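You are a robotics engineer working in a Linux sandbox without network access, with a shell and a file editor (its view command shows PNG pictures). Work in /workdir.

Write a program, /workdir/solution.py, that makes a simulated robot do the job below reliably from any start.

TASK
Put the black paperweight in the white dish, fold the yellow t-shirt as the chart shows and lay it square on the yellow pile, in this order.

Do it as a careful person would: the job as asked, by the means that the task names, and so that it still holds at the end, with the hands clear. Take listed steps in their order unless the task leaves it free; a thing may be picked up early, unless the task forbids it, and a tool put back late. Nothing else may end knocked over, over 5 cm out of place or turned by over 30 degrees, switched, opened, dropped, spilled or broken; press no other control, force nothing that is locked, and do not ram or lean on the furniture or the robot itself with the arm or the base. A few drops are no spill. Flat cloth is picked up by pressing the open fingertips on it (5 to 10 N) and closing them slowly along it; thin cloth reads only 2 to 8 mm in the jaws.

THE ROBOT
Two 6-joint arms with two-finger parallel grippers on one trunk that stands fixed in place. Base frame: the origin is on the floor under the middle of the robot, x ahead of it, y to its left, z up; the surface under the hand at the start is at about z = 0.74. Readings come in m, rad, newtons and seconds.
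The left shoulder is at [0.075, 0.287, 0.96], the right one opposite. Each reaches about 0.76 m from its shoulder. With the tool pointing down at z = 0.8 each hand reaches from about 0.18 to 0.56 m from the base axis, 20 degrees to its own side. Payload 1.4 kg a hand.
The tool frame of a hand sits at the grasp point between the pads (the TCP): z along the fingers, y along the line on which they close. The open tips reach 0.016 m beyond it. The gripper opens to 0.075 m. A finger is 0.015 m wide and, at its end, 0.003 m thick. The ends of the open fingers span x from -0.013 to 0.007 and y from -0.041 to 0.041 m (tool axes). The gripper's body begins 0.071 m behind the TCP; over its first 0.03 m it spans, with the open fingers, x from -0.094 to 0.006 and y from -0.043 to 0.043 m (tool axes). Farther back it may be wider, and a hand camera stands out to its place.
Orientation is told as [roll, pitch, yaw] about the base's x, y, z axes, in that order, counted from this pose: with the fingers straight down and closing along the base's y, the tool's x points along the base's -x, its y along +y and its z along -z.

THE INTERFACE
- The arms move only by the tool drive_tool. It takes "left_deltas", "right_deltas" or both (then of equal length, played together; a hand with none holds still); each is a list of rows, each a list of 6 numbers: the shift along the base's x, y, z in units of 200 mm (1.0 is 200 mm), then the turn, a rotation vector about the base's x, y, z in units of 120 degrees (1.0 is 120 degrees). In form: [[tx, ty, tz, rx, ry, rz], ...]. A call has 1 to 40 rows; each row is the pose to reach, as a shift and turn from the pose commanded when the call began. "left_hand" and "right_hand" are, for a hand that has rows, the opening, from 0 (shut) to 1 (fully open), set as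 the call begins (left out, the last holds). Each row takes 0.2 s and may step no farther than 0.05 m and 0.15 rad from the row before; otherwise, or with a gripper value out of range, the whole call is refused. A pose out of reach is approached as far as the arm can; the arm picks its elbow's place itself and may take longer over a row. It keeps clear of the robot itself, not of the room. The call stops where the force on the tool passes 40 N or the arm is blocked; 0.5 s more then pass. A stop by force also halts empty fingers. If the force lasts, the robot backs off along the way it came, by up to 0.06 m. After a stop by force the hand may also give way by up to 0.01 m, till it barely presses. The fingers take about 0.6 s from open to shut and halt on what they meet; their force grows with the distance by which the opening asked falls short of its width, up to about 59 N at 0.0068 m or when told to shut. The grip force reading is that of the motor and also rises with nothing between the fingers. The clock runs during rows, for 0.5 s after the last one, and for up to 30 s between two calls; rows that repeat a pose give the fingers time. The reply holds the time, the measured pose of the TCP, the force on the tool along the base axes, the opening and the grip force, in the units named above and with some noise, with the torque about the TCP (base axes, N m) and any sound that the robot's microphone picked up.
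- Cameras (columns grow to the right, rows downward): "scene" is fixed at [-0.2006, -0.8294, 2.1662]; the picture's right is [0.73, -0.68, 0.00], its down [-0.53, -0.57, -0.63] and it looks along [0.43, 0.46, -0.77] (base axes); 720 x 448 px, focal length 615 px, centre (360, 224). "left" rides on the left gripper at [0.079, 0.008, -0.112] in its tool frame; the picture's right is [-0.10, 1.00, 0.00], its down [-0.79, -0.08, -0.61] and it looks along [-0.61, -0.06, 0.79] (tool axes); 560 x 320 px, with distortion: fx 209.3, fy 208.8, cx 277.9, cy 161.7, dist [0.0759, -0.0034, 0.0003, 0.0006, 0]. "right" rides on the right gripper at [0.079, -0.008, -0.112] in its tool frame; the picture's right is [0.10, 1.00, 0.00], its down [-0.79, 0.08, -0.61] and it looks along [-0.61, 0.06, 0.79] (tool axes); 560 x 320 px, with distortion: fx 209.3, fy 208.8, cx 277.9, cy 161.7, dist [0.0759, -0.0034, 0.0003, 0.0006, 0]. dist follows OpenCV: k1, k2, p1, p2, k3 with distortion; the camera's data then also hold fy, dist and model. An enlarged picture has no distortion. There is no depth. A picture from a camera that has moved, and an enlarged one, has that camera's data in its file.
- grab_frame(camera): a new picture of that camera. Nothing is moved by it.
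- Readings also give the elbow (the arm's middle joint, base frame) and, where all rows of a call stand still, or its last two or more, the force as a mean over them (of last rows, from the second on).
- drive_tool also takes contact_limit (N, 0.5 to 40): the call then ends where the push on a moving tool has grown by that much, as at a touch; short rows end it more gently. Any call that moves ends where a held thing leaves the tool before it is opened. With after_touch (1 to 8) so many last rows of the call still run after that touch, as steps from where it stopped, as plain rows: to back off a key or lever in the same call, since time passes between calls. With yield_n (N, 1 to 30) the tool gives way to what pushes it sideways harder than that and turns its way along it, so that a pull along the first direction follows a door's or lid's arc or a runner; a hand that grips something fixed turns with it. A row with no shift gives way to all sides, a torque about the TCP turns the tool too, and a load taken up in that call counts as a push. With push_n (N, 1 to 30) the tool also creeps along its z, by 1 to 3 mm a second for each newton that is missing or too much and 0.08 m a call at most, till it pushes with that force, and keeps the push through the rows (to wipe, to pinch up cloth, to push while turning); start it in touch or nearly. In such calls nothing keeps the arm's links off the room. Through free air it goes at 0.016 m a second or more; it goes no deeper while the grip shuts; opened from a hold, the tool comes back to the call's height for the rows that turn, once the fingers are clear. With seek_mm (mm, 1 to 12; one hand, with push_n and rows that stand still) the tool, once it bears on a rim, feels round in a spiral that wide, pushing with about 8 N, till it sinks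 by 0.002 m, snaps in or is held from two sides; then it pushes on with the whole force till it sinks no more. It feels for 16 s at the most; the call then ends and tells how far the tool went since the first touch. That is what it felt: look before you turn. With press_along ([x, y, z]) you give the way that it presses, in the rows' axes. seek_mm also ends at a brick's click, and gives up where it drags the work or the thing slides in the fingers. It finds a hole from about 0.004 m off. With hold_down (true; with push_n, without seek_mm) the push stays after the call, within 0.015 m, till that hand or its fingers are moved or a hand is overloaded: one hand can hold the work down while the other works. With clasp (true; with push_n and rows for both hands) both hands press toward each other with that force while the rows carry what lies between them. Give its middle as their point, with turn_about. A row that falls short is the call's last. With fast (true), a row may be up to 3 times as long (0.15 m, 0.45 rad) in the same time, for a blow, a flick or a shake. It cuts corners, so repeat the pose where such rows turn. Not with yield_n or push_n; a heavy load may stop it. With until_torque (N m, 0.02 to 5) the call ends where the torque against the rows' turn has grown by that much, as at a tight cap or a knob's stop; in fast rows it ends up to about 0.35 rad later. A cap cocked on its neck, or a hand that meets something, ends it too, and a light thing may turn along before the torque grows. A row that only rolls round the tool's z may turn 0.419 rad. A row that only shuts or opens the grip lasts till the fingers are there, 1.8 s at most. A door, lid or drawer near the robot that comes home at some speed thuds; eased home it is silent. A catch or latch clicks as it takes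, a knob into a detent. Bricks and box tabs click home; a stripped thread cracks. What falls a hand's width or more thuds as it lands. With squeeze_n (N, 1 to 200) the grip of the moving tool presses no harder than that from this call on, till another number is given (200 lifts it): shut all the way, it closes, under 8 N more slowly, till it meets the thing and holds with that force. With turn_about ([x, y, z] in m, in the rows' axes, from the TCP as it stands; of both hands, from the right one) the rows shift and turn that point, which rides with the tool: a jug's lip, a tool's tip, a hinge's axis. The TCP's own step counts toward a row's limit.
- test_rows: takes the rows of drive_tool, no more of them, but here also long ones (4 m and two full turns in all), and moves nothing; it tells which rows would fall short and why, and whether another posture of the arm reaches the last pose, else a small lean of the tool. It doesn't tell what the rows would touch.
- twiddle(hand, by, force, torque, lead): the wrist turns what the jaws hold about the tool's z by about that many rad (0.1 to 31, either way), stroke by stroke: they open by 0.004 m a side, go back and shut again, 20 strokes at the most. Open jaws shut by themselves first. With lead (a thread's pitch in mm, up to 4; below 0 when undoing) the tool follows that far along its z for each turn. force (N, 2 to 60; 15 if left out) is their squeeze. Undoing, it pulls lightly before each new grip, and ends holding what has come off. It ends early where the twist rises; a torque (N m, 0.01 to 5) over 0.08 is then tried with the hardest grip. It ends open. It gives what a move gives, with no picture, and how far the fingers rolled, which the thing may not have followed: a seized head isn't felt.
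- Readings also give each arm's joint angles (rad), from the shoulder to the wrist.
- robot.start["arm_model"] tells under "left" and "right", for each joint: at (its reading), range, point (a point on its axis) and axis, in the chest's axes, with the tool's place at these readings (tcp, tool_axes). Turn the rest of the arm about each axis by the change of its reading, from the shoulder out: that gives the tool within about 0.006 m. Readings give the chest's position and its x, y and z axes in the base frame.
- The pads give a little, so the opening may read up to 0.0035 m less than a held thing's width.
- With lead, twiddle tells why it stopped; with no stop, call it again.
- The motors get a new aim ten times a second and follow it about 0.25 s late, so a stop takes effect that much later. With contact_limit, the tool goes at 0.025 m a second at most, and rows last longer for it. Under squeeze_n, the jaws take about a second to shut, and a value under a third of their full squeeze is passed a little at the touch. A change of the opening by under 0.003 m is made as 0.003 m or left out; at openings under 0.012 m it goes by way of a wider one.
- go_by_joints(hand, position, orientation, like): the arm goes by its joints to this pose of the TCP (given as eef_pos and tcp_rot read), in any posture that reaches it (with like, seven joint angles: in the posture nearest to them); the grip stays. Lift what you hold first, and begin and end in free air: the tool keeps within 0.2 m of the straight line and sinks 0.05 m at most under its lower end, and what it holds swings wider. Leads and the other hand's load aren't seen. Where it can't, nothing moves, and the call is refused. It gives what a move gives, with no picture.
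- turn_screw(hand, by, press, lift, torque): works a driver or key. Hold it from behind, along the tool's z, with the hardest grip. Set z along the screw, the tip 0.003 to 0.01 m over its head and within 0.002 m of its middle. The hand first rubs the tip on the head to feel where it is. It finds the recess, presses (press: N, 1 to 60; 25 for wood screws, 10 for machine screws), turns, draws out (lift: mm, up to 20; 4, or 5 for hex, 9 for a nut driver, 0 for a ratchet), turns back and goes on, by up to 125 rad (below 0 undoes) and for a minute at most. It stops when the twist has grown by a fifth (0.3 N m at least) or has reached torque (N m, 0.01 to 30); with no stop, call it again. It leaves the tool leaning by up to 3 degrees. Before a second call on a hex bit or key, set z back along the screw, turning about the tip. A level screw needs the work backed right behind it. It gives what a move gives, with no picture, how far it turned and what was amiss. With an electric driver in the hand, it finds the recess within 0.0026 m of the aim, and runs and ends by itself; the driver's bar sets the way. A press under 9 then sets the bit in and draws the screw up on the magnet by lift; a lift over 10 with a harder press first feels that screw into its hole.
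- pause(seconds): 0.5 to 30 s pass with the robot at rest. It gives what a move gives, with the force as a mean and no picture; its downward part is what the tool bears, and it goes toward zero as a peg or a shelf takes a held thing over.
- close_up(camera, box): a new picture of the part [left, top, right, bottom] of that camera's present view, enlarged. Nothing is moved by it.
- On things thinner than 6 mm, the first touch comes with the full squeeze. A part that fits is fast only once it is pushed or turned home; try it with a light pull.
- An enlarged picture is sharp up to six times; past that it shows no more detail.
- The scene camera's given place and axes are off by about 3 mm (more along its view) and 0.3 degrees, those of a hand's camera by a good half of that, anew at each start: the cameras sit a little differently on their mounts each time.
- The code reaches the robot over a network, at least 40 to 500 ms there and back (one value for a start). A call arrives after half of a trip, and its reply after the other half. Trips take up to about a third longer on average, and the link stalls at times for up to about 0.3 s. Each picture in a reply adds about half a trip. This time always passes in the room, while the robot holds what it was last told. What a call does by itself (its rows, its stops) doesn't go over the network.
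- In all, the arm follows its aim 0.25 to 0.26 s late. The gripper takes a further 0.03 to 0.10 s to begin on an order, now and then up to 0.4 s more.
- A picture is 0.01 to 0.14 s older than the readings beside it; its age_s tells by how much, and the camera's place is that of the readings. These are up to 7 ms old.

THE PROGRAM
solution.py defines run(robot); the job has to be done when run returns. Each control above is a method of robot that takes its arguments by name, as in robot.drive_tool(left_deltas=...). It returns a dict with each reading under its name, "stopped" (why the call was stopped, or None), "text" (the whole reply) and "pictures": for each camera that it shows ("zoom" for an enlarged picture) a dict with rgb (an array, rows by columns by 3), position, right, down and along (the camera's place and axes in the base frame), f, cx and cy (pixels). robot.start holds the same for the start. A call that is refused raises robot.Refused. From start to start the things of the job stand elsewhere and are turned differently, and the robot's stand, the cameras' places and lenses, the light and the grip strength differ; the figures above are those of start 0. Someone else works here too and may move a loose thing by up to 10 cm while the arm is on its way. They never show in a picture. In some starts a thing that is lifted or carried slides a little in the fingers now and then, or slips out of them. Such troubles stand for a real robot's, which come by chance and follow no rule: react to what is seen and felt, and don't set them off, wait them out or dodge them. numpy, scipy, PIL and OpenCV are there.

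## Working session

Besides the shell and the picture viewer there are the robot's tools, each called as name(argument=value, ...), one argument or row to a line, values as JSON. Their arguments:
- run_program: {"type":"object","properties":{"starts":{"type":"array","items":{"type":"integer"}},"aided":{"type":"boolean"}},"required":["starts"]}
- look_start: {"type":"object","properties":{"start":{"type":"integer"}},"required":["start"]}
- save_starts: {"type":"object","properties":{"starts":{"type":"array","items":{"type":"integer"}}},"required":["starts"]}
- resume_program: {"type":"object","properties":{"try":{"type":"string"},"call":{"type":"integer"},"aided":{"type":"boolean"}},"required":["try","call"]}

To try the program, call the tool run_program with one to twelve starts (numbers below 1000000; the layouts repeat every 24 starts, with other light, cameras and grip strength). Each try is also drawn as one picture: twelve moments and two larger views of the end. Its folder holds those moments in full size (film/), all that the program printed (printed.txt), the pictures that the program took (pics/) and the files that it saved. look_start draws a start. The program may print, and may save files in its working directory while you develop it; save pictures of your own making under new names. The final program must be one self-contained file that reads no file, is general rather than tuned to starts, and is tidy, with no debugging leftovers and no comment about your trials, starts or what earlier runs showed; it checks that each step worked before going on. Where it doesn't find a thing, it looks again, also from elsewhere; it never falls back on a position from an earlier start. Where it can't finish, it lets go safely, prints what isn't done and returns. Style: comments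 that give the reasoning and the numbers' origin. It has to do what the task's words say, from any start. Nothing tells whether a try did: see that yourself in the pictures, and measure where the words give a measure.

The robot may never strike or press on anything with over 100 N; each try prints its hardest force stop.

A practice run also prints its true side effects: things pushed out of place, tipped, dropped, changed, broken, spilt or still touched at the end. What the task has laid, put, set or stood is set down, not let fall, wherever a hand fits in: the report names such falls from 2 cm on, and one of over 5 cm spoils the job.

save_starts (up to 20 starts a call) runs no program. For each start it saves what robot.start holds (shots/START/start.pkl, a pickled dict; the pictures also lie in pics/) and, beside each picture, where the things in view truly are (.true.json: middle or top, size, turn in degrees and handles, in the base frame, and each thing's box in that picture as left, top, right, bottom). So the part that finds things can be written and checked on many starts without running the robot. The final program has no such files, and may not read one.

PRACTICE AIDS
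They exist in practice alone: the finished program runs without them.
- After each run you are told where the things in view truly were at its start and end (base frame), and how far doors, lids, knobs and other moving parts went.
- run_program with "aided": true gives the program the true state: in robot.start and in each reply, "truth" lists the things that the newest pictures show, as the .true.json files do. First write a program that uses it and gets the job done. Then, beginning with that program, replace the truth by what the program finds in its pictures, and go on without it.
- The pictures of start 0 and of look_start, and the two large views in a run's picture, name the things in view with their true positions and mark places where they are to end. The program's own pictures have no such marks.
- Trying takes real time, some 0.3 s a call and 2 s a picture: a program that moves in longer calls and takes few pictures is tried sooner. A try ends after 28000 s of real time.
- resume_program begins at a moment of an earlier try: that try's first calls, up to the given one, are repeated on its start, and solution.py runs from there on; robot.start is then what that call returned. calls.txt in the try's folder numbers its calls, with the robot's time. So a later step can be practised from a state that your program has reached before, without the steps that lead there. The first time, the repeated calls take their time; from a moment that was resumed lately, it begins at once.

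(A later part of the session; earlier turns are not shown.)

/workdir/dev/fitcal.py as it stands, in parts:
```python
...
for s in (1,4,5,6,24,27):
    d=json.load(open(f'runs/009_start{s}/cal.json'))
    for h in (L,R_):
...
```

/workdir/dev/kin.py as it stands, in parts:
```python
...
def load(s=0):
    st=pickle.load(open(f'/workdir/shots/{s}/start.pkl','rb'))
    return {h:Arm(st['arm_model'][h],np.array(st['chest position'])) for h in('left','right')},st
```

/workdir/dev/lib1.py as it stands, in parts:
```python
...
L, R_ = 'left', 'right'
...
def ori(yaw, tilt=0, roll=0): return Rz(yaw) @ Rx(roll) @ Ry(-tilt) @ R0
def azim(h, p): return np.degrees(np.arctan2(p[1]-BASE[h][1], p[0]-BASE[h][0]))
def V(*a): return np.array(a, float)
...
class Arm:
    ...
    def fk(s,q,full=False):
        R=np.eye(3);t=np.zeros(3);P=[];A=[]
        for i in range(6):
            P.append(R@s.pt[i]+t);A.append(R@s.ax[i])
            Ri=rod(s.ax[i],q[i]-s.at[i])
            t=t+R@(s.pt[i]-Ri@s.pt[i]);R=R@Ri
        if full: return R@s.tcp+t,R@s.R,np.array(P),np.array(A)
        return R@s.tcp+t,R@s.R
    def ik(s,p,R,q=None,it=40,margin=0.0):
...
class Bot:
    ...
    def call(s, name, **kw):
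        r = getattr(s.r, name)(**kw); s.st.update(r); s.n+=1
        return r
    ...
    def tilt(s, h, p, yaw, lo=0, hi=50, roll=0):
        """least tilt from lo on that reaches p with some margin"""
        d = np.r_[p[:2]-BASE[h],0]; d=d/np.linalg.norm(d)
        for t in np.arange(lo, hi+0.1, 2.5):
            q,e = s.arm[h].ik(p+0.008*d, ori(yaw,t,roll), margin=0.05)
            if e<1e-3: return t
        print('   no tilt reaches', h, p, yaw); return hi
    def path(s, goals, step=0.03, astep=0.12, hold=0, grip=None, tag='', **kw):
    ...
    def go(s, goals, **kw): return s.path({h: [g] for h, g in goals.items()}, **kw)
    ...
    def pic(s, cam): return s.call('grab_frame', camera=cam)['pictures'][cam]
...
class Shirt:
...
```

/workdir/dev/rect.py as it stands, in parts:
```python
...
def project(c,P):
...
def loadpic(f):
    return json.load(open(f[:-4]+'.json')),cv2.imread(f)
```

View /tmp/sheet.png

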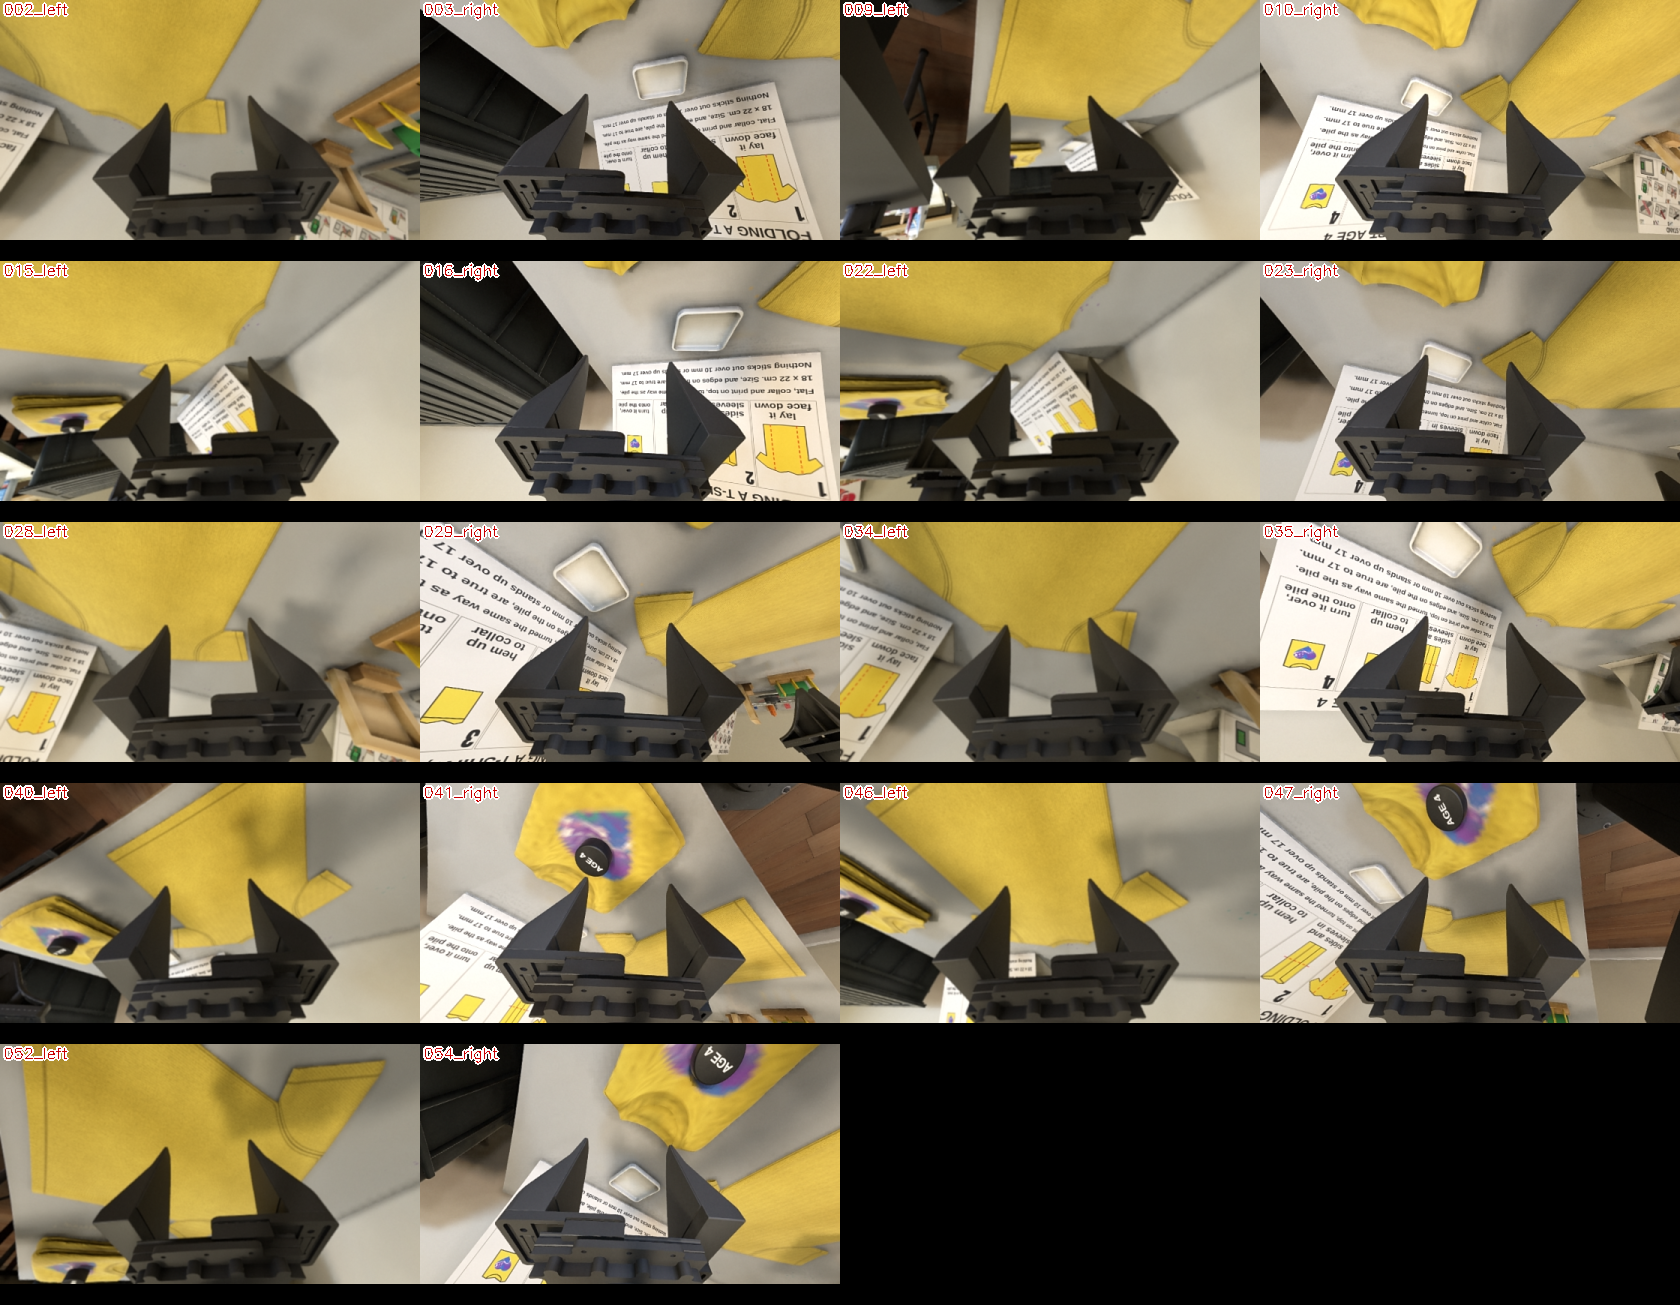

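```bash
cd /workdir; ls shots/5 shots/5/pics; python3 - <<'E'
import json
t=json.load(open('/workdir/shots/5/pics/000_scene.true.json'))
print(type(t), t.keys() if isinstance(t,dict) else len(t))
for o in (t if isinstance(t,list) else t[list(t)[0]]):
    if any(k in o['name'] for k in ('shirt','dish','paperw')): print(o)
E
cat runs/009_start5/calls.txt | head -8 | cut -c1-300
```

```text
shots/5:
pics
start.pkl

shots/5/pics:
000_left.json
000_left.png
000_left.true.json
000_right.json
000_right.png
000_right.true.json
000_scene.json
000_scene.png
000_scene.true.json
<class 'dict'> dict_keys(['time_s', 'things'])
1 2.6 s drive_tool
2 2.7 s grab_frame
3 2.8 s grab_frame
4 5.2 s drive_tool
5 7.8 s drive_tool
6 10.4 s drive_tool
7 10.5 s grab_frame
8 10.6 s grab_frameTraceback (most recent call last):
  File "<stdin>", line 4, in <module>
TypeError: 'float' object is not iterable
```

```bash
cd /workdir; python3 - <<'E'
import json
t=json.load(open('/workdir/shots/5/pics/000_scene.true.json'))
for o in t['things']:
    if any(k in o['name'] for k in ('shirt','dish','paperw')): print(o)
E
cat > dev/camfit.py <<'E'
import sys,json,glob,numpy as np,cv2
sys.path.insert(0,'dev')
from lib1 import *
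from rect import *
from scipy.optimize import least_squares
HALF=[(0,0.1665),(0.262,0.168),(0.249,0.205),(0.343,0.262),(0.408,0.142),(0.449,0.055),(0.438,0.03),(0.435,0)]
OUT=np.array(HALF+[(u,-v) for u,v in HALF[-2::-1]])
def truth(s,name):
    return [o for o in json.load(open(f'shots/{s}/pics/000_scene.true.json'))['things'] if o['name']==name][0]
def dense(P,d=0.002):
    o=[];n=[]
    for a,b in zip(P,np.roll(P,-1,0)):
        k=max(1,int(np.linalg.norm(b-a)/d)); t=(b-a)/np.linalg.norm(b-a)
        for i in range(k): o.append(a+(b-a)*(i+.5)/k); n.append([-t[1],t[0]])
    return np.array(o),np.array(n)
def yellow(bgr):
    f=cv2.GaussianBlur(bgr,(0,0),0.7).astype(np.float32); B,G,R=f[...,0],f[...,1],f[...,2]
    return (np.minimum(R,G*1.15)-B)/(R+G+B+30)
def moved(c,x,piv):
    R=Rot.from_rotvec(x[3:]).as_matrix(); c=dict(c)
    c['position']=piv+R@(np.array(c['position'])-piv)+x[:3]
    for k in('right','down','along'): c[k]=R@np.array(c[k])
    return c
def tcp(c,h):
    sg=1 if h=='left' else -1
    T=np.array([[-0.10*sg,1,0],[-0.79,-0.08*sg,-0.61],[-0.61,-0.06*sg,0.79]]); T/=np.linalg.norm(T,axis=1)[:,None]
    C=np.array([c['right'],c['down'],c['along']])
    R=C.T@T; U,_,Vt=np.linalg.svd(R); R=U@Vt
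    return np.array(c['position'])-R@V(0.079,0.008*sg,-0.112),R
from scipy.spatial import cKDTree
def fit(c,img,S,h):
    Y=yellow(img); m=(Y>0.17).astype(np.uint8)
    dark=cv2.dilate((img.max(2)<75).astype(np.uint8),np.ones((9,9)))
    cs,_=cv2.findContours(m,cv2.RETR_LIST,cv2.CHAIN_APPROX_NONE)
    pts=np.vstack([k[:,0] for k in cs if len(k)>60]); pts=pts[(dark[pts[:,1],pts[:,0]]==0)&(pts[:,0]>1)&(pts[:,1]>1)&(pts[:,0]<558)&(pts[:,1]<318)]+0.5
    D,N=dense(OUT); W=np.array([S(u,v,0.003) for u,v in D]); W2=np.array([S(u,v,0.003) for u,v in D+0.001*np.c_[N[:,1],-N[:,0]]])
    p,R=tcp(c,h); x=np.zeros(6)
    for thr in (25,20,15,10,8,6,4,3,3,2,2):
        uv=project(moved(c,x,p),W); d,i=cKDTree(uv).query(pts); k=d<thr
        t=project(moved(c,x,p),W2)-uv; t/=np.linalg.norm(t,axis=1)[:,None]+1e-9; n=np.c_[-t[:,1],t[:,0]]
        def f(x): return np.r_[((project(moved(c,x,p),W[i[k]])-pts[k])*n[i[k]]).sum(1)/thr*2/4,x[:3]/0.01,x[3:]/0.07]
        r=least_squares(f,x,loss='soft_l1'); x=r.x
    cov=np.linalg.inv(r.jac.T@r.jac)
    return x,p,R,k.sum(),np.sqrt(np.diag(cov)),moved(c,x,p),W
if __name__=='__main__':
  for s in map(int,sys.argv[1:]):
    S=Shirt(truth(s,'yellow t-shirt')); ims=[]
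    for h in (L,R_):
      for f in sorted(glob.glob(f'runs/009_start{s}/pics/*_{h}.png')):
        c,img=loadpic(f)
        try: x,p,R,n,sd,c2,W=fit(c,img,S,h)
        except Exception as e: continue
        for u,v in project(c2,W): 
            if abs(u)<2000 and abs(v)<2000: cv2.circle(img,(int(u),int(v)),0,(0,0,255),-1)
        ims.append(img)
        if np.degrees(sd[3:]).max()<1.5: print(s,f[-13:-4],p.round(2),'dp',(x[:3]*1e3).round(),'dr tool',np.degrees(R.T@x[3:]).round(1),'base',np.degrees(x[3:]).round(1),n,(sd[:3]*1e3).round())
    while len(ims)%4: ims.append(ims[0]*0)
    cv2.imwrite('/tmp/sheet.png',cv2.resize(np.vstack([np.hstack(ims[i:i+4]) for i in range(0,len(ims),4)]),None,fx=0.75,fy=0.75,interpolation=cv2.INTER_AREA))
E
python3 dev/camfit.py 4 6 27 24 5
```

```text
{'name': 'black paperweight', 'centre': [0.389, -0.257, 0.794], 'size': [0.046, 0.046, 0.024], 'yaw': -89.0, 'tilt': 0, 'foot_top_z': [0.782, 0.806], 'box': [308, 360, 343, 399]}
{'name': 'tee dish', 'top': [0.652, -0.187, 0.744], 'size': [0.092, 0.082], 'yaw': -100.0}
{'name': 'yellow t-shirt', 'centre': [0.512, 0.146, 0.742], 'corners': [[0.28, -0.02, 0.742], [0.626, -0.107, 0.743], [0.628, 0.398, 0.743], [0.281, 0.313, 0.742]], 'top_z': 0.748, 'own_corners': [[0.28, -0.02, 0.742], [0.281, 0.313, 0.742], [0.628, 0.398, 0.743], [0.626, -0.107, 0.743]], 'lies_open': 1.0, 'neck': [0.715, 0.145, 0.742], 'box': [245, 152, 487, 312]}
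{'name': 'folded yellow t-shirt', 'centre': [0.407, -0.259, 0.771], 'size': [0.189, 0.229, 0.021], 'yaw': -88.0, 'tilt': 0, 'foot_top_z': [0.761, 0.782], 'box': [254, 330, 430, 448]}
{'name': 'folded yellow t-shirt', 'centre': [0.405, -0.255, 0.75], 'size': [0.189, 0.229, 0.021], 'yaw': -90.0, 'tilt': 0, 'foot_top_z': [0.738, 0.762], 'box': [252, 367, 415, 448]}
4 /000_left [0.27 0.06 0.95] dp [-0.  6.  5.] dr tool [-2.1  0.1  0.5] base [ 2.1  0.1 -0.5] 573 [1. 3. 1.]
4 /002_left [0.44 0.29 0.88] dp [-5.  2. -2.] dr tool [-0.4  0.2  0.8] base [ 0.4  0.4 -0.7] 418 [2. 1. 4.]
4 /009_left [0.31 0.23 0.91] dp [-1.  8.  1.] dr tool [0.1 1.4 0.2] base [ 1.2  0.8 -0.1] 727 [1. 1. 1.]
4 /015_left [0.55 0.21 0.92] dp [-9.  3.  7.] dr tool [-0.9  2.3 -0.8] base [2.1 0.6 1.4] 367 [8. 4. 8.]
4 /022_left [0.58 0.18 0.9 ] dp [-7.  7.  9.] dr tool [-1.3  2.9 -1.1] base [2.6 0.9 1.8] 356 [7. 3. 7.]
4 /028_left [0.44 0.26 0.89] dp [-6.  2. -6.] dr tool [-0.5 -0.2  1.1] base [ 0.8 -0.1 -0.9] 454 [2. 1. 4.]
4 /035_left [0.51 0.21 0.89] dp [-11.   9.  -6.] dr tool [ 1.1 -2.   1.7] base [ 0.1 -2.4 -1.6] 473 [3. 2. 3.]
4 /041_left [0.31 0.17 0.92] dp [-1.  8.  4.] dr tool [-0.9  0.9  0.7] base [ 1.2  0.5 -0.5] 559 [1. 2. 1.]
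4 /047_left [0.42 0.25 0.89] dp [4. 5. 1.] dr tool [0.1 1.3 0.1] base [ 0.4  1.2 -0.2] 484 [2. 1. 2.]
4 /054_left [0.47 0.25 0.87] dp [3. 5. 2.] dr tool [0.5 0.4 0.6] base [ 0.   0.7 -0.5] 555 [1. 1. 2.]
4 000_right [ 0.33 -0.22  0.95] dp [ 1. -1.  1.] dr tool [-3.7 -2.2  3.1] base [ 3.7 -2.1 -3.1] 413 [5. 1. 4.]
4 010_right [ 0.46 -0.18  0.94] dp [-2.  1.  2.] dr tool [-2.8 -3.3  2.5] base [ 4.1 -1.9 -2.1] 451 [2. 1. 3.]
4 023_right [ 0.5  -0.17  0.89] dp [-4.  1. -3.] dr tool [-2.9 -4.1  3. ] base [ 4.2 -3.6 -2.1] 400 [2. 1. 3.]
4 029_right [ 0.57 -0.2   0.89] dp [12.  2. 22.] dr tool [ 1.9 -8.3  1.1] base [ 4.6 -6.8 -2.3] 413 [2. 1. 3.]
4 042_right [ 0.34 -0.22  0.88] dp [-5. -1. -0.] dr tool [-1.8 -4.3  3.2] base [ 4.5 -2.4 -2.5] 476 [2. 1. 2.]
4 048_right [ 0.36 -0.2   0.9 ] dp [-5. -0.  2.] dr tool [-0.6 -4.2  3. ] base [ 4.4 -1.9 -2.1] 451 [2. 1. 2.]
4 055_right [ 0.48 -0.29  0.9 ] dp [-3. -3.  1.] dr tool [-1.1 -4.4  3.7] base [ 3.2 -3.7 -3.1] 305 [4. 4. 8.]
6 /000_left [0.32 0.1  0.95] dp [-1.  2.  0.] dr tool [-0.5  0.3 -0.1] base [0.5 0.3 0.1] 481 [4. 2. 1.]
6 /002_left [0.44 0.29 0.89] dp [-1.  2. -5.] dr tool [1.  0.2 0.2] base [-0.9 -0.3 -0.3] 464 [2. 2. 4.]
6 /009_left [0.31 0.23 0.91] dp [-2.  2. -3.] dr tool [ 0.1  0.4 -1.1] base [-0.   0.5  1. ] 513 [1. 1. 1.]
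6 /015_left [0.55 0.21 0.93] dp [-7. -5.  6.] dr tool [-1.1  2.3 -1. ] base [2.1 0.5 1.7] 390 [7. 4. 5.]
6 /022_left [0.58 0.18 0.9 ] dp [-9. -0.  7.] dr tool [-2.   2.3 -1.7] base [2.4 0.1 2.6] 346 [7. 3. 5.]
6 /028_left [0.44 0.26 0.89] dp [-2.  3. -9.] dr tool [ 1.2 -0.6  0.6] base [-0.7 -1.1 -0.8] 473 [2. 2. 4.]
6 /035_left [0.51 0.21 0.89] dp [-6.  8. -5.] dr tool [ 2.  -0.9  1. ] base [-1.2 -1.8 -1. ] 511 [3. 3. 2.]
6 /041_left [0.31 0.17 0.92] dp [ 1.  3. -1.] dr tool [ 0.1  0.6 -0.2] base [0.1 0.6 0.2] 479 [1. 2. 1.]
6 /047_left [0.41 0.25 0.88] dp [ 3.  2. -3.] dr tool [ 0.8  0.2 -0.6] base [-0.6  0.5  0.6] 478 [2. 1. 1.]
6 /054_left [0.48 0.25 0.87] dp [-3.  3. -3.] dr tool [ 0.9 -0.  -0.5] base [-0.6  0.7  0.5] 390 [2. 1. 2.]
6 000_right [ 0.35 -0.17  0.95] dp [-8. -0.  4.] dr tool [ 0.8 -0.8  1.8] base [-0.8 -0.8 -1.8] 359 [5. 2. 5.]
6 010_right [ 0.46 -0.18  0.94] dp [-4. -0.  0.] dr tool [ 0.4 -0.1  1.4] base [-0.   0.1 -1.5] 395 [4. 1. 4.]
6 023_right [ 0.49 -0.16  0.89] dp [-6.  1. -4.] dr tool [ 0.8 -1.1  1.9] base [-0.1 -1.2 -2. ] 271 [6. 2. 9.]
6 029_right [ 0.57 -0.2   0.9 ] dp [-3. -3. -4.] dr tool [-0.1  0.6  2. ] base [ 0.1  1.  -1.8] 394 [2. 3. 4.]
6 036_right [ 0.58 -0.18  0.95] dp [-8.  2. -1.] dr tool [ 1.  -0.6  1.5] base [-0.1 -0.6 -1.8] 275 [4. 2. 9.]
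6 042_right [ 0.34 -0.22  0.88] dp [-4. -5.  4.] dr tool [0.3 0.3 1.8] base [-0.1  0.  -1.8] 356 [3. 2. 2.]
6 048_right [ 0.36 -0.2   0.91] dp [-4. -6.  0.] dr tool [ 0.4 -0.1  1.6] base [ 0.2 -0.4 -1.6] 366 [3. 1. 2.]
6 055_right [ 0.48 -0.29  0.9 ] dp [-7. -3.  4.] dr tool [ 0.7 -0.4  2. ] base [-0.3 -0.8 -1.9] 310 [5. 6. 7.]
27 /000_left [0.31 0.12 1.  ] dp [-2.  6.  4.] dr tool [-1.7  0.6  1.9] base [ 1.7  0.6 -1.9] 452 [5. 3. 1.]
27 /002_left [0.44 0.29 0.89] dp [-4.  3. -2.] dr tool [-0.2  0.5  2.6] base [ 0.2  0.6 -2.5] 439 [2. 2. 4.]
27 /009_left [0.31 0.23 0.91] dp [-1.  6. -0.] dr tool [-0.2  1.9  1. ] base [ 2.   0.6 -0.7] 504 [2. 4. 1.]
27 /015_left [0.55 0.21 0.92] dp [-7. -1.  9.] dr tool [-1.1  3.6  1. ] base [ 3.8  0.9 -0. ] 382 [7. 4. 4.]
27 /022_left [0.58 0.18 0.9 ] dp [-11.  -0.   9.] dr tool [-2.5  3.7  0.3] base [4.4 0.1 1. ] 371 [6. 3. 4.]
27 /028_left [0.44 0.26 0.89] dp [-6.  5. -6.] dr tool [-0.2 -0.   2.6] base [ 0.8  0.  -2.5] 475 [2. 2. 3.]
27 /034_left [0.51 0.21 0.89] dp [-9.  9. -1.] dr tool [ 0.5 -0.5  2.9] base [ 0.  -0.8 -2.9] 515 [3. 3. 2.]
27 /041_left [0.31 0.17 0.92] dp [2. 8. 4.] dr tool [-1.   1.3  1.9] base [ 1.6  1.1 -1.6] 541 [1. 2. 1.]
27 /047_left [0.42 0.25 0.89] dp [2. 5. 1.] dr tool [-0.1  1.6  1.7] base [ 0.6  1.2 -1.9] 593 [1. 1. 1.]
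27 /053_left [0.48 0.25 0.87] dp [-1.  6.  2.] dr tool [0.7 1.5 1.7] base [ 0.9  1.5 -1.5] 392 [2. 1. 2.]
27 000_right [ 0.25 -0.48  0.98] dp [-4. -4. -6.] dr tool [ 1.2 -1.6 -0.5] base [-1.2 -1.6  0.5] 248 [7. 8. 7.]
27 010_right [ 0.47 -0.18  0.94] dp [ 2.  4. -3.] dr tool [ 0.8 -1.8 -1. ] base [-0.3 -2.1  0.6] 422 [3. 1. 4.]
27 023_right [ 0.5  -0.16  0.89] dp [ 1.  2. -4.] dr tool [ 0.7 -2.4 -0.3] base [-0.4 -2.5  0.1] 365 [2. 2. 2.]
27 029_right [ 0.58 -0.2   0.91] dp [ 5.  7. -6.] dr tool [ 1.1 -0.9 -1. ] base [-0.4 -1.6  0.5] 458 [2. 2. 4.]
27 042_right [ 0.34 -0.22  0.88] dp [1. 1. 1.] dr tool [ 1.4 -1.7 -0.4] base [-0.1 -2.2  0.4] 471 [3. 2. 2.]
27 048_right [ 0.36 -0.21  0.9 ] dp [1. 3. 2.] dr tool [ 1.8 -1.2 -0.7] base [-0.2 -2.2  0.6] 445 [2. 1. 2.]
27 055_right [ 0.48 -0.29  0.9 ] dp [-0. -0.  3.] dr tool [ 1.8 -1.8 -0.4] base [-0.8 -2.4  0.5] 307 [4. 5. 7.]
24 /000_left [0.26 0.06 1.01] dp [-0. -0. -0.] dr tool [-0.7  1.  -2.9] base [0.7 1.1 2.9] 594 [1. 4. 2.]
24 /002_left [0.44 0.29 0.88] dp [ 2.  3. -3.] dr tool [ 1.1  1.3 -2.8] base [-1.9  0.5  2.6] 435 [2. 1. 5.]
24 /009_left [0.31 0.23 0.91] dp [-3.  4. -2.] dr tool [ 1.4 -0.1 -3.2] base [-1.5  1.7  2.7] 611 [1. 1. 2.]
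24 /015_left [0.55 0.21 0.92] dp [-11.   1.   4.] dr tool [ 0.3  0.6 -3.5] base [-0.6  1.2  3.3] 428 [8. 5. 4.]
24 /022_left [0.58 0.18 0.9 ] dp [-13.  -1.   7.] dr tool [-1.3  1.7 -4.3] base [0.7 1.  4.6] 421 [7. 4. 4.]
24 /028_left [0.43 0.27 0.89] dp [-1.  3. -7.] dr tool [ 1.2  0.2 -2.2] base [-1.6 -0.3  1.9] 470 [3. 2. 4.]
24 /034_left [0.5  0.22 0.89] dp [-5. 10. -9.] dr tool [ 2.4 -0.7 -1.4] base [-1.8 -1.7  1.4] 452 [3. 3. 4.]
24 /040_left [0.3  0.17 0.92] dp [-0.  2. -1.] dr tool [ 0.9  1.  -2.7] base [-0.7  0.8  2.8] 576 [1. 2. 1.]
24 /047_left [0.41 0.25 0.88] dp [ 1.  2. -1.] dr tool [ 1.5  0.2 -2.9] base [-1.2  0.9  2.9] 503 [1. 1. 1.]
24 /054_left [0.48 0.25 0.87] dp [-1.  4. -5.] dr tool [ 2.3 -0.3 -2.7] base [-2.   1.4  2.6] 549 [1. 1. 1.]
24 000_right [ 0.29 -0.17  0.99] dp [-4.  1.  4.] dr tool [-1.5 -1.1  2.1] base [ 1.5 -1.1 -2.2] 579 [2. 1. 3.]
24 010_right [ 0.46 -0.18  0.94] dp [0. 1. 1.] dr tool [-1.3 -1.4  1.9] base [ 2.  -0.6 -1.7] 338 [5. 2. 4.]
24 023_right [ 0.5  -0.16  0.89] dp [-5.  2. -4.] dr tool [-0.8 -3.   2.1] base [ 1.8 -2.8 -1.8] 276 [5. 3. 5.]
24 029_right [ 0.58 -0.2   0.91] dp [-0.  0.  0.] dr tool [-0.2 -1.8  1.5] base [ 1.8 -0.7 -1.5] 495 [2. 2. 3.]
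24 035_right [ 0.58 -0.18  0.95] dp [-7.  4.  0.] dr tool [-0.1 -2.8  1.7] base [ 1.8 -2.3 -1.6] 316 [4. 1. 7.]
24 041_right [ 0.34 -0.22  0.88] dp [-5. -2.  1.] dr tool [-0.6 -2.3  2.2] base [ 2.2 -1.5 -1.9] 372 [2. 2. 3.]
24 048_right [ 0.36 -0.21  0.91] dp [-6. -2.  3.] dr tool [ 0.1 -1.9  2. ] base [ 1.9 -1.1 -1.7] 342 [2. 2. 3.]
24 055_right [ 0.48 -0.29  0.9 ] dp [-9. -3.  6.] dr tool [ 0.  -2.2  2.9] base [ 1.2 -2.2 -2.7] 342 [5. 5. 8.]
5 /000_left [0.31 0.11 0.95] dp [ -6. -15.   7.] dr tool [ 5.9 -2.9  0.4] base [-5.9 -2.8 -0.3] 764 [1. 2. 1.]
5 /002_left [0.44 0.29 0.89] dp [-3.  3.  0.] dr tool [ 6.9 -4.   0.3] base [-3.8 -7.  -1. ] 446 [3. 2. 5.]
5 /009_left [0.31 0.23 0.9 ] dp [-3. -7.  9.] dr tool [-1.3 -7.1  0.6] base [-5.3 -4.8 -1.1] 473 [1. 2. 2.]
5 /015_left [0.55 0.21 0.92] dp [-6. -2. 16.] dr tool [-2.3 -5.7  0.8] base [-3.5 -5.1 -1. ] 407 [8. 5. 3.]
5 /022_left [0.59 0.18 0.91] dp [-13.  -6.  19.] dr tool [-4.  -5.1  0.6] base [-2.  -6.1  0.4] 396 [8. 4. 3.]
5 /028_left [0.43 0.27 0.88] dp [-21.  -2.  -1.] dr tool [ 4.2 -1.3  0.4] base [-3.2 -2.9 -1.2] 589 [2. 1. 1.]
5 /034_left [0.52 0.21 0.9 ] dp [-5.  9. -2.] dr tool [ 8.1 -3.6  1.2] base [-5.3 -7.1 -1.2] 474 [2. 3. 3.]
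5 /040_left [0.31 0.17 0.92] dp [ -6. -13.   5.] dr tool [ 4.7 -4.8 -0.4] base [-6.1 -2.7 -0.6] 614 [1. 2. 1.]
5 /046_left [0.42 0.25 0.88] dp [ 1. -1.  2.] dr tool [ 2.8 -6.9  1.2] base [-4.8 -5.7 -0.4] 567 [1. 1. 1.]
5 /052_left [0.47 0.25 0.86] dp [-12.  -0.  -9.] dr tool [ 1.5 -4.6 -0.2] base [-4.6 -1.5 -0.2] 674 [1. 0. 0.]
5 000_right [ 0.29 -0.16  1.02] dp [ 1. -2.  4.] dr tool [ 0.2 -1.1 -0.7] base [-0.2 -1.1  0.7] 524 [2. 2. 3.]
5 010_right [ 0.46 -0.18  0.94] dp [ 2. -0.  2.] dr tool [ 0.2 -0.7 -1. ] base [-0.2 -0.9  0.8] 429 [4. 1. 4.]
5 023_right [ 0.49 -0.16  0.89] dp [-1.  1. -0.] dr tool [ 1.  -1.8 -0.3] base [-0.8 -2.   0.1] 361 [3. 3. 4.]
5 029_right [ 0.57 -0.2   0.9 ] dp [ 1.  2. -1.] dr tool [ 0.6 -0.9 -0.9] base [ 0.  -1.3  0.6] 549 [2. 2. 4.]
5 035_right [ 0.58 -0.18  0.96] dp [-4.  4.  1.] dr tool [ 1.2 -2.  -1.2] base [-0.7 -2.5  0.5] 391 [2. 1. 3.]
5 041_right [ 0.33 -0.22  0.88] dp [ 0. -2.  4.] dr tool [ 0.5 -0.9 -0.7] base [ 0.  -1.   0.7] 371 [2. 2. 3.]
5 047_right [ 0.36 -0.2   0.9 ] dp [-3.  0.  3.] dr tool [ 1.1 -0.8 -0.6] base [-0.1 -1.4  0.6] 206 [5. 5. 5.]
5 054_right [ 0.48 -0.29  0.9 ] dp [-4. -6.  9.] dr tool [ 1.1 -0.8 -0.1] base [-0.6 -1.2  0.1] 364 [5. 6. 9.]
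```

View /tmp/sheet.png

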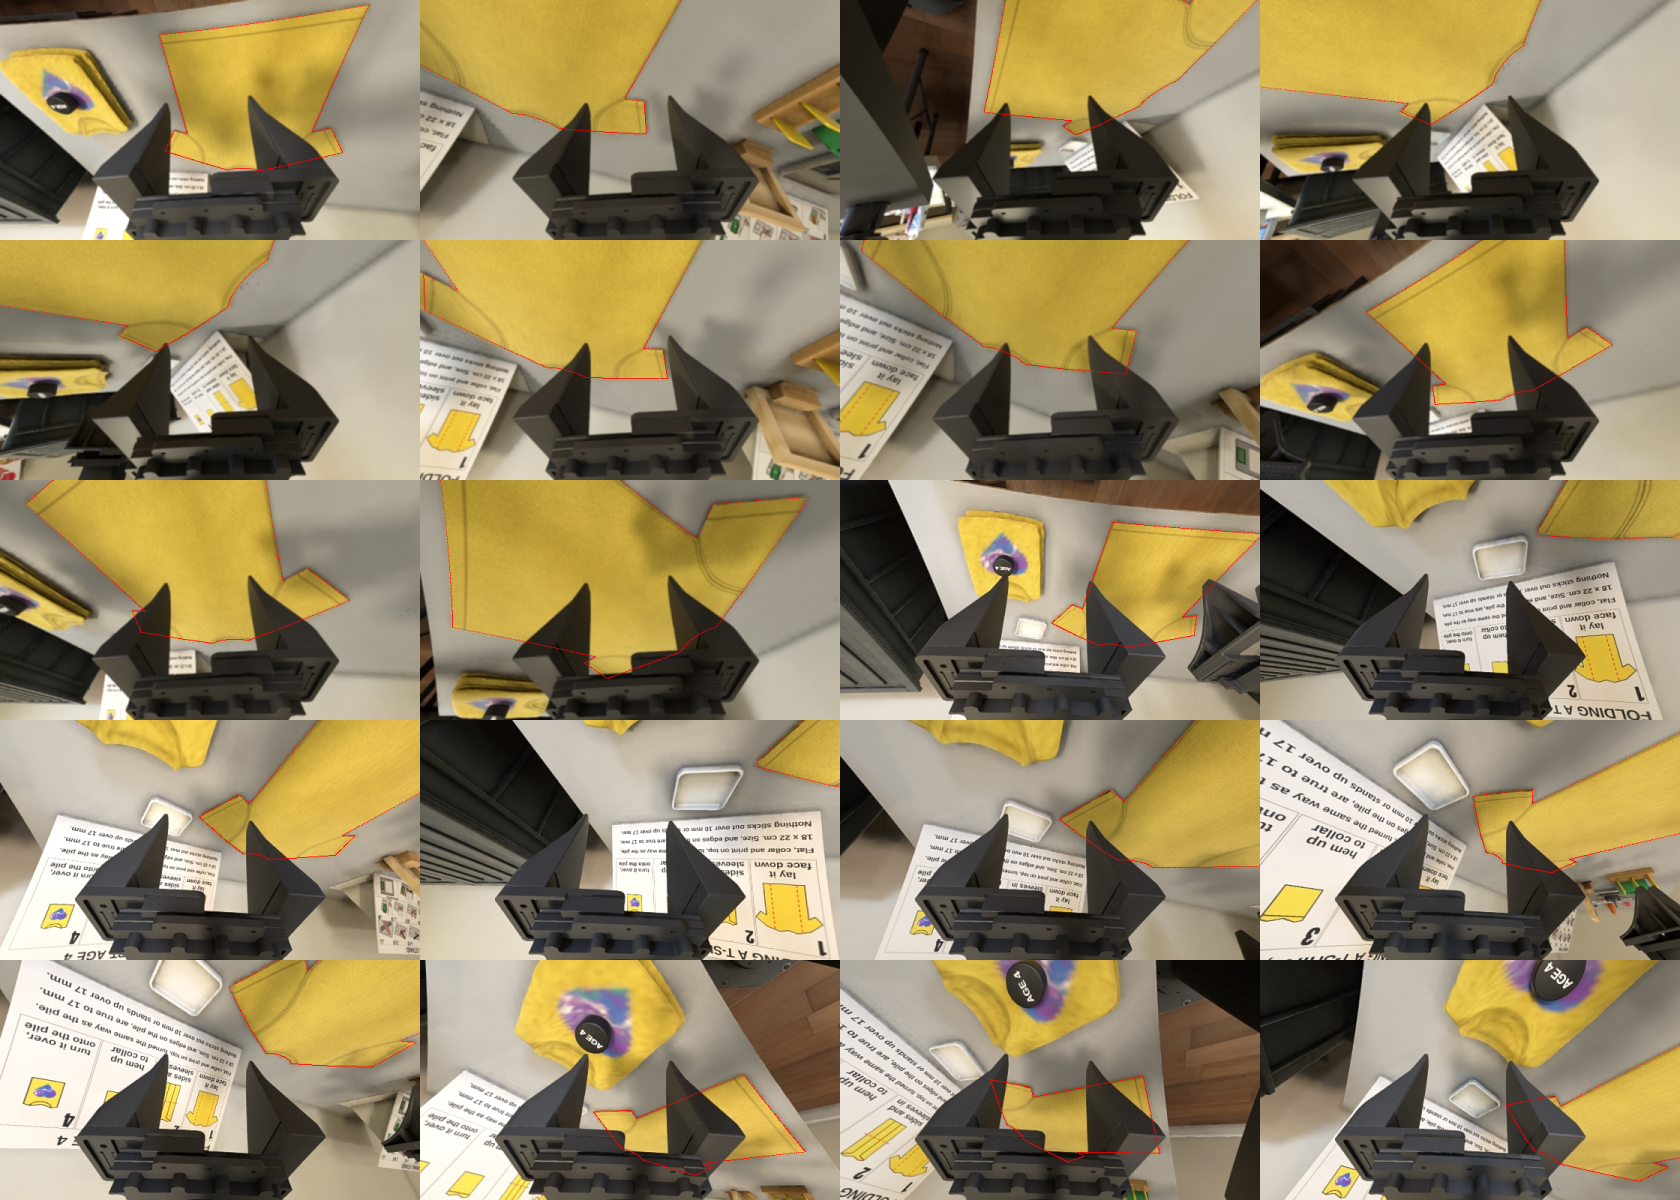

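```bash
cd /workdir; cat > dev/camfit2.py <<'E'
from camfit import *
import pickle
def subpix(img):
    Y=yellow(img); m=(Y>0.17).astype(np.uint8)
    dark=cv2.dilate((img.max(2)<75).astype(np.uint8),np.ones((9,9)))
    cs,_=cv2.findContours(m,cv2.RETR_LIST,cv2.CHAIN_APPROX_NONE)
    pts=np.vstack([k[:,0] for k in cs if len(k)>60]); pts=pts[(dark[pts[:,1],pts[:,0]]==0)&(pts[:,0]>1)&(pts[:,1]>1)&(pts[:,0]<558)&(pts[:,1]<318)]
    gx=cv2.Sobel(Y,cv2.CV_32F,1,0)/8; gy=cv2.Sobel(Y,cv2.CV_32F,0,1)/8
    g=np.c_[gx[pts[:,1],pts[:,0]],gy[pts[:,1],pts[:,0]]]; n=(g*g).sum(1)+1e-6
    return pts+0.5-g*np.clip((Y[pts[:,1],pts[:,0]]-0.17)/n,0,1.2/np.sqrt(n))[:,None]
for s in map(int,sys.argv[1:]):
    S=Shirt(truth(s,'yellow t-shirt')); d=json.load(open(f'runs/009_start{s}/cal.json'))
    for h in (L,R_):
        A=Arm(d['model'][h],V(0,0,0.96)); obs=[]
        for f in sorted(glob.glob(f'runs/009_start{s}/pics/*_{h}.png')):
            c,img=loadpic(f)
            try: x,p,R,n,sd,c2,W=fit(c,img,S,h)
            except Exception: continue
            if np.degrees(sd[3:]).max()>1.2: continue
            pts=subpix(img)[::2]; D,N=dense(OUT); W2=np.array([S(u,v,0.003) for u,v in D+0.001*np.c_[N[:,1],-N[:,0]]])
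            uv=project(c2,W); dd,i=cKDTree(uv).query(pts); k=dd<2
            t=project(c2,W2)-uv; t/=np.linalg.norm(t,axis=1)[:,None]+1e-9; n=np.c_[-t[:,1],t[:,0]]
            q,_=A.ik(p,R); obs.append((c,p,R,q,W[i[k]],pts[k],n[i[k]]))
        def pose(model,x,p,R,q):
            if model=='rot': return p+x[:3],Rot.from_rotvec(x[3:6]).as_matrix()@R
            p0,R0_,P,Ax=A.fk(q,True)
            dq=x[:6].copy()
            if 'sag' in model:
                dq+=x[12]*np.cross(Ax,p0-P)[:,2]*0.1
            p1,R1=A.fk(q+dq)
            if 'pos' in model: p1=p1+x[13:16]
            if 'tool' in model: p1=p1+R1@x[16:19]; R1=R1@Rot.from_rotvec(x[19:22]).as_matrix()
            return p+p1-p0,R1@R0_.T@R
        for model in('rot','joint','joint sag','joint pos','joint sag tool'):
            def f(x):
                r=[]
                for c,p,R,q,W,pts,n in obs:
                    p1,R1=pose(model,x,p,R,q); dR=R1@R.T
                    c1=moved(c,np.r_[p1-p+R1@x[6:9],Rot.from_matrix(dR).as_rotvec()+R1@x[9:12]],p)
                    r.append(((project(c1,W)-pts)*n).sum(1))
                return np.r_[np.concatenate(r),x[:6]/0.1*4,x[6:9]/0.002*4,x[9:12]/0.003*4,x[12]/1*4,x[13:19]/0.02*4,x[19:22]/0.05*4]
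            r=least_squares(f,np.zeros(22),loss='soft_l1',x_scale=0.01); x=r.x; e=f(x)[:-22]
            print(s,h[0],len(obs),f'{model:15}','rms %.2f med %.2f'%(e.std(),np.median(abs(e))),np.degrees(x[:6]).round(1),(x[6:9]*1e3).round(1),'%.2f'%x[12],(x[13:16]*1e3).round() if 'pos' in model else '',((x[16:19]*1e3).round(),np.degrees(x[19:22]).round(1)) if 'tool' in model else '')
E
cd /workdir; PYTHONPATH=dev python3 dev/camfit2.py 5 4 27
```

```text
Traceback (most recent call last):
  File "/workdir/dev/camfit2.py", line 1, in <module>
    from camfit import *
  File "/workdir/dev/camfit.py", line 1, in <module>
    import sys,json,glob,numpy as np,cv2
ModuleNotFoundError: No module named 'cv2'
```

```bash
cd /workdir; echo $PYTHONPATH; time python3 dev/camfit2.py 5 4 27
```

```text
5 l 10 rot             rms 6.84 med 2.62 [-0.9  1.1  2.3 -8.5 -2.3  8.9] [ -2.  -11.2  49.2] 0.00  
5 l 10 joint           rms 7.70 med 2.55 [-2.8 -0.1 -0.5 -1.7 -6.  -3.6] [12.5 -3.1 -0.2] 0.00  
5 l 10 joint sag       rms 7.51 med 2.65 [-2.8  1.5 -1.3 -1.1 -5.9 -3.6] [13.5 -4.6 -3. ] 0.29  
5 l 10 joint pos       rms 6.15 med 1.79 [-3.3  2.4  2.4 -8.7 -3.5 -3. ] [ 3.4 -7.  25.6] -0.00 [-28. -10.  59.] 
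5 l 10 joint sag tool  rms 7.42 med 2.70 [-3.   2.  -1.5 -1.  -6.  -3.1] [ 0. -0. -0.] 0.35  (array([14., -5., -4.]), array([-0.5, -4.1,  0.5]))
5 r 7 rot             rms 0.85 med 0.50 [-0.1  0.2 -0.  -0.6 -1.  -0.3] [-1.6 -2.4 -0.2] 0.00  
5 r 7 joint           rms 0.90 med 0.56 [ 0.3  0.5 -0.4 -0.4  0.4 -0.7] [-1.   0.2 -2.3] 0.00  
5 r 7 joint sag       rms 0.84 med 0.47 [ 0.2 -0.8  0.1 -0.6  0.3 -0.7] [-1.8  0.5  0.2] -0.22  
5 r 7 joint pos       rms 0.88 med 0.52 [ 0.3  0.8 -0.2 -0.7  0.5 -0.6] [-0.  -0.3 -0. ] -0.00 [-1.  1.  5.] 
5 r 7 joint sag tool  rms 0.83 med 0.47 [ 0.1 -1.   0.  -0.4  0.1 -0.6] [-0.  0.  0.] -0.25  (array([-2.,  1.,  1.]), array([ 0.3, -0.5, -0.2]))
4 l 9 rot             rms 2.10 med 1.18 [ 0.4 -0.1 -0.7  2.2  2.1 -0.3] [  7.3   2.5 -16.6] 0.00  
4 l 9 joint           rms 2.01 med 1.36 [ 0.8 -0.3  0.7  0.3  1.7  0.2] [-0.9  3.6 -3.4] 0.00  
4 l 9 joint sag       rms 2.01 med 1.38 [ 0.8 -0.5  0.7  0.3  1.6  0.2] [-1.   3.7 -3. ] -0.03  
4 l 9 joint pos       rms 0.90 med 0.50 [ 0.3 -0.3  0.2  2.   0.7 -0.3] [  2.6   2.2 -12.1] 0.00 [ 11.  -2. -10.] 
4 l 9 joint sag tool  rms 2.01 med 1.34 [ 0.8 -0.4  0.8  0.2  1.7  0.2] [-0.  0. -0.] -0.03  (array([-1.,  4., -4.]), array([ 0.4,  0.5, -0.1]))
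4 r 7 rot             rms 5.73 med 0.91 [-0.2 -0.   0.9  3.3 -0.8 -2.3] [ 0.1  0.3 16.5] 0.00  
4 r 7 joint           rms 2.78 med 1.53 [-1.9 -3.4  7.5 -7.3 -6.4  1. ] [-4.4 -4.8 -4. ] 0.00  
4 r 7 joint sag       rms 2.28 med 1.18 [-2.2 -9.  10.4 -9.2 -6.4  0.8] [-12.9  -1.7   2.8] -0.95  
4 r 7 joint pos       rms 2.58 med 1.36 [ -1.3  -1.8   9.8 -11.   -5.6   1.7] [-1.9 -6.3 12.7] 0.00 [-2. -3. 41.] 
4 r 7 joint sag tool  rms 2.26 med 1.17 [-2.4 -9.5 10.4 -9.1 -6.7  0.6] [-0. -0.  0.] -1.02  (array([-13.,  -2.,   4.]), array([3. , 0.9, 0.2]))
27 l 10 rot             rms 2.00 med 1.44 [ 0.2 -0.2 -0.2  2.5  1.4 -0.9] [ 3.9  0.9 -5.5] 0.00  
27 l 10 joint           rms 1.55 med 1.18 [ 0.5  0.3 -1.1  1.9  1.6 -1. ] [-1.  -0.4  2. ] 0.00  
27 l 10 joint sag       rms 1.55 med 1.09 [ 0.5 -0.6 -0.9  1.9  1.5 -1.1] [-1.6 -0.1  3.9] -0.14  
27 l 10 joint pos       rms 1.12 med 0.63 [ 0.7  0.5  0.1  1.4  1.2 -1.1] [ 1.9 -0.4 -4.9] -0.00 [10.  1. -0.] 
27 l 10 joint sag tool  rms 1.55 med 1.06 [ 0.6 -0.8 -0.9  1.9  1.5 -0.9] [-0.  0.  0.] -0.18  (array([-2.,  0.,  5.]), array([0.2, 0.8, 0.2]))
27 r 7 rot             rms 1.67 med 0.90 [-0.   0.1 -0.3  0.8 -1.2  1.5] [-5.2 -0.  -5. ] 0.00  
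27 r 7 joint           rms 0.93 med 0.50 [ 0.7  0.5  0.1 -1.8  0.9 -0.4] [-0.1 -0.8 -3.5] 0.00  
27 r 7 joint sag       rms 0.86 med 0.51 [ 0.4 -1.   0.3 -1.7  0.6 -0.7] [-2.   0.6  0.1] -0.31  
27 r 7 joint pos       rms 0.84 med 0.46 [ 0.3  0.6  0.3 -2.   0.9 -0.6] [-0.5 -1.7  0.1] -0.00 [-4.  3.  4.] 
27 r 7 joint sag tool  rms 0.85 med 0.51 [ 0.1 -1.3  0.2 -1.5  0.2 -0.8] [-0.  0.  0.] -0.34  (array([-2.,  2.,  1.]), array([ 0.6,  0. , -0.2]))
real	0m27.942s
user	0m52.024s
sys	0m0.080s
```

```bash
cd /workdir; cat > dev/e6.py <<'E'
FR=V(0.0035,0.020,0.012,0.011,0.011,0.011)
def run(robot):
    b = Bot(robot); b.log=lambda *a,**k:None
    S=Shirt(b.truth('yellow t-shirt')); out=[]
    park={L:(V(0.3,0.42,0.98),ori(0,0)),R_:(V(0.3,-0.42,0.98),ori(0,0))}
    b.go(park,step=0.045)
    b.call('grab_frame',camera='scene')
    for h in (L,R_):
        sg=1 if h==L else -1
        for u,v,z,dy,t,ro in [(0.08,0.1,0.93,0,-10,0),(0.1,0,0.92,50,0,0),(0.1,0,0.92,-50,0,0),(0.25,0.15,0.92,0,0,0),(0.25,0.15,0.86,-50,0,0),(0.25,0.15,0.86,50,0,10),(0.3,0.2,0.82,0,10,-10),
                              (0.05,0.14,0.82,0,-10,0),(0.05,0.14,0.80,-40,0,20),(0.05,-0.12,0.82,0,-10,0),(0.06,-0.12,0.88,40,0,0),(0.25,-0.1,0.88,0,10,0),(0.32,0.03,0.85,0,10,0),(0.08,0.1,0.93,0,-10,0)]:
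            p=S(u,sg*v); p[2]=z; p[0]=max(p[0],0.25)
            yaw=azim(h,p)+dy*sg
            t=b.tilt(h,p,yaw,lo=t,roll=ro)
            r=b.go({h:(p,ori(yaw,t,ro))},step=0.04,hold=3)
            b.pic(h)
            out.append(dict(n=b.n,h=h,q=b.st[h+'_joint angles'],p=b.st[h+'_eef_pos'],r=b.st[h+'_tcp_rot'],cp=list(b.cmd[h][0]),cR=b.cmd[h][1].tolist(),F=r.get(h+'_mean force'),stop=r['stopped'],far='reach' in r['text']))
        b.go({h:park[h]},step=0.045)
    json.dump(dict(data=out,model=robot.start['arm_model']),open('cal.json','w'))
E
cat dev/lib1.py dev/e6.py > solution.py
```

```text
(no output)
```

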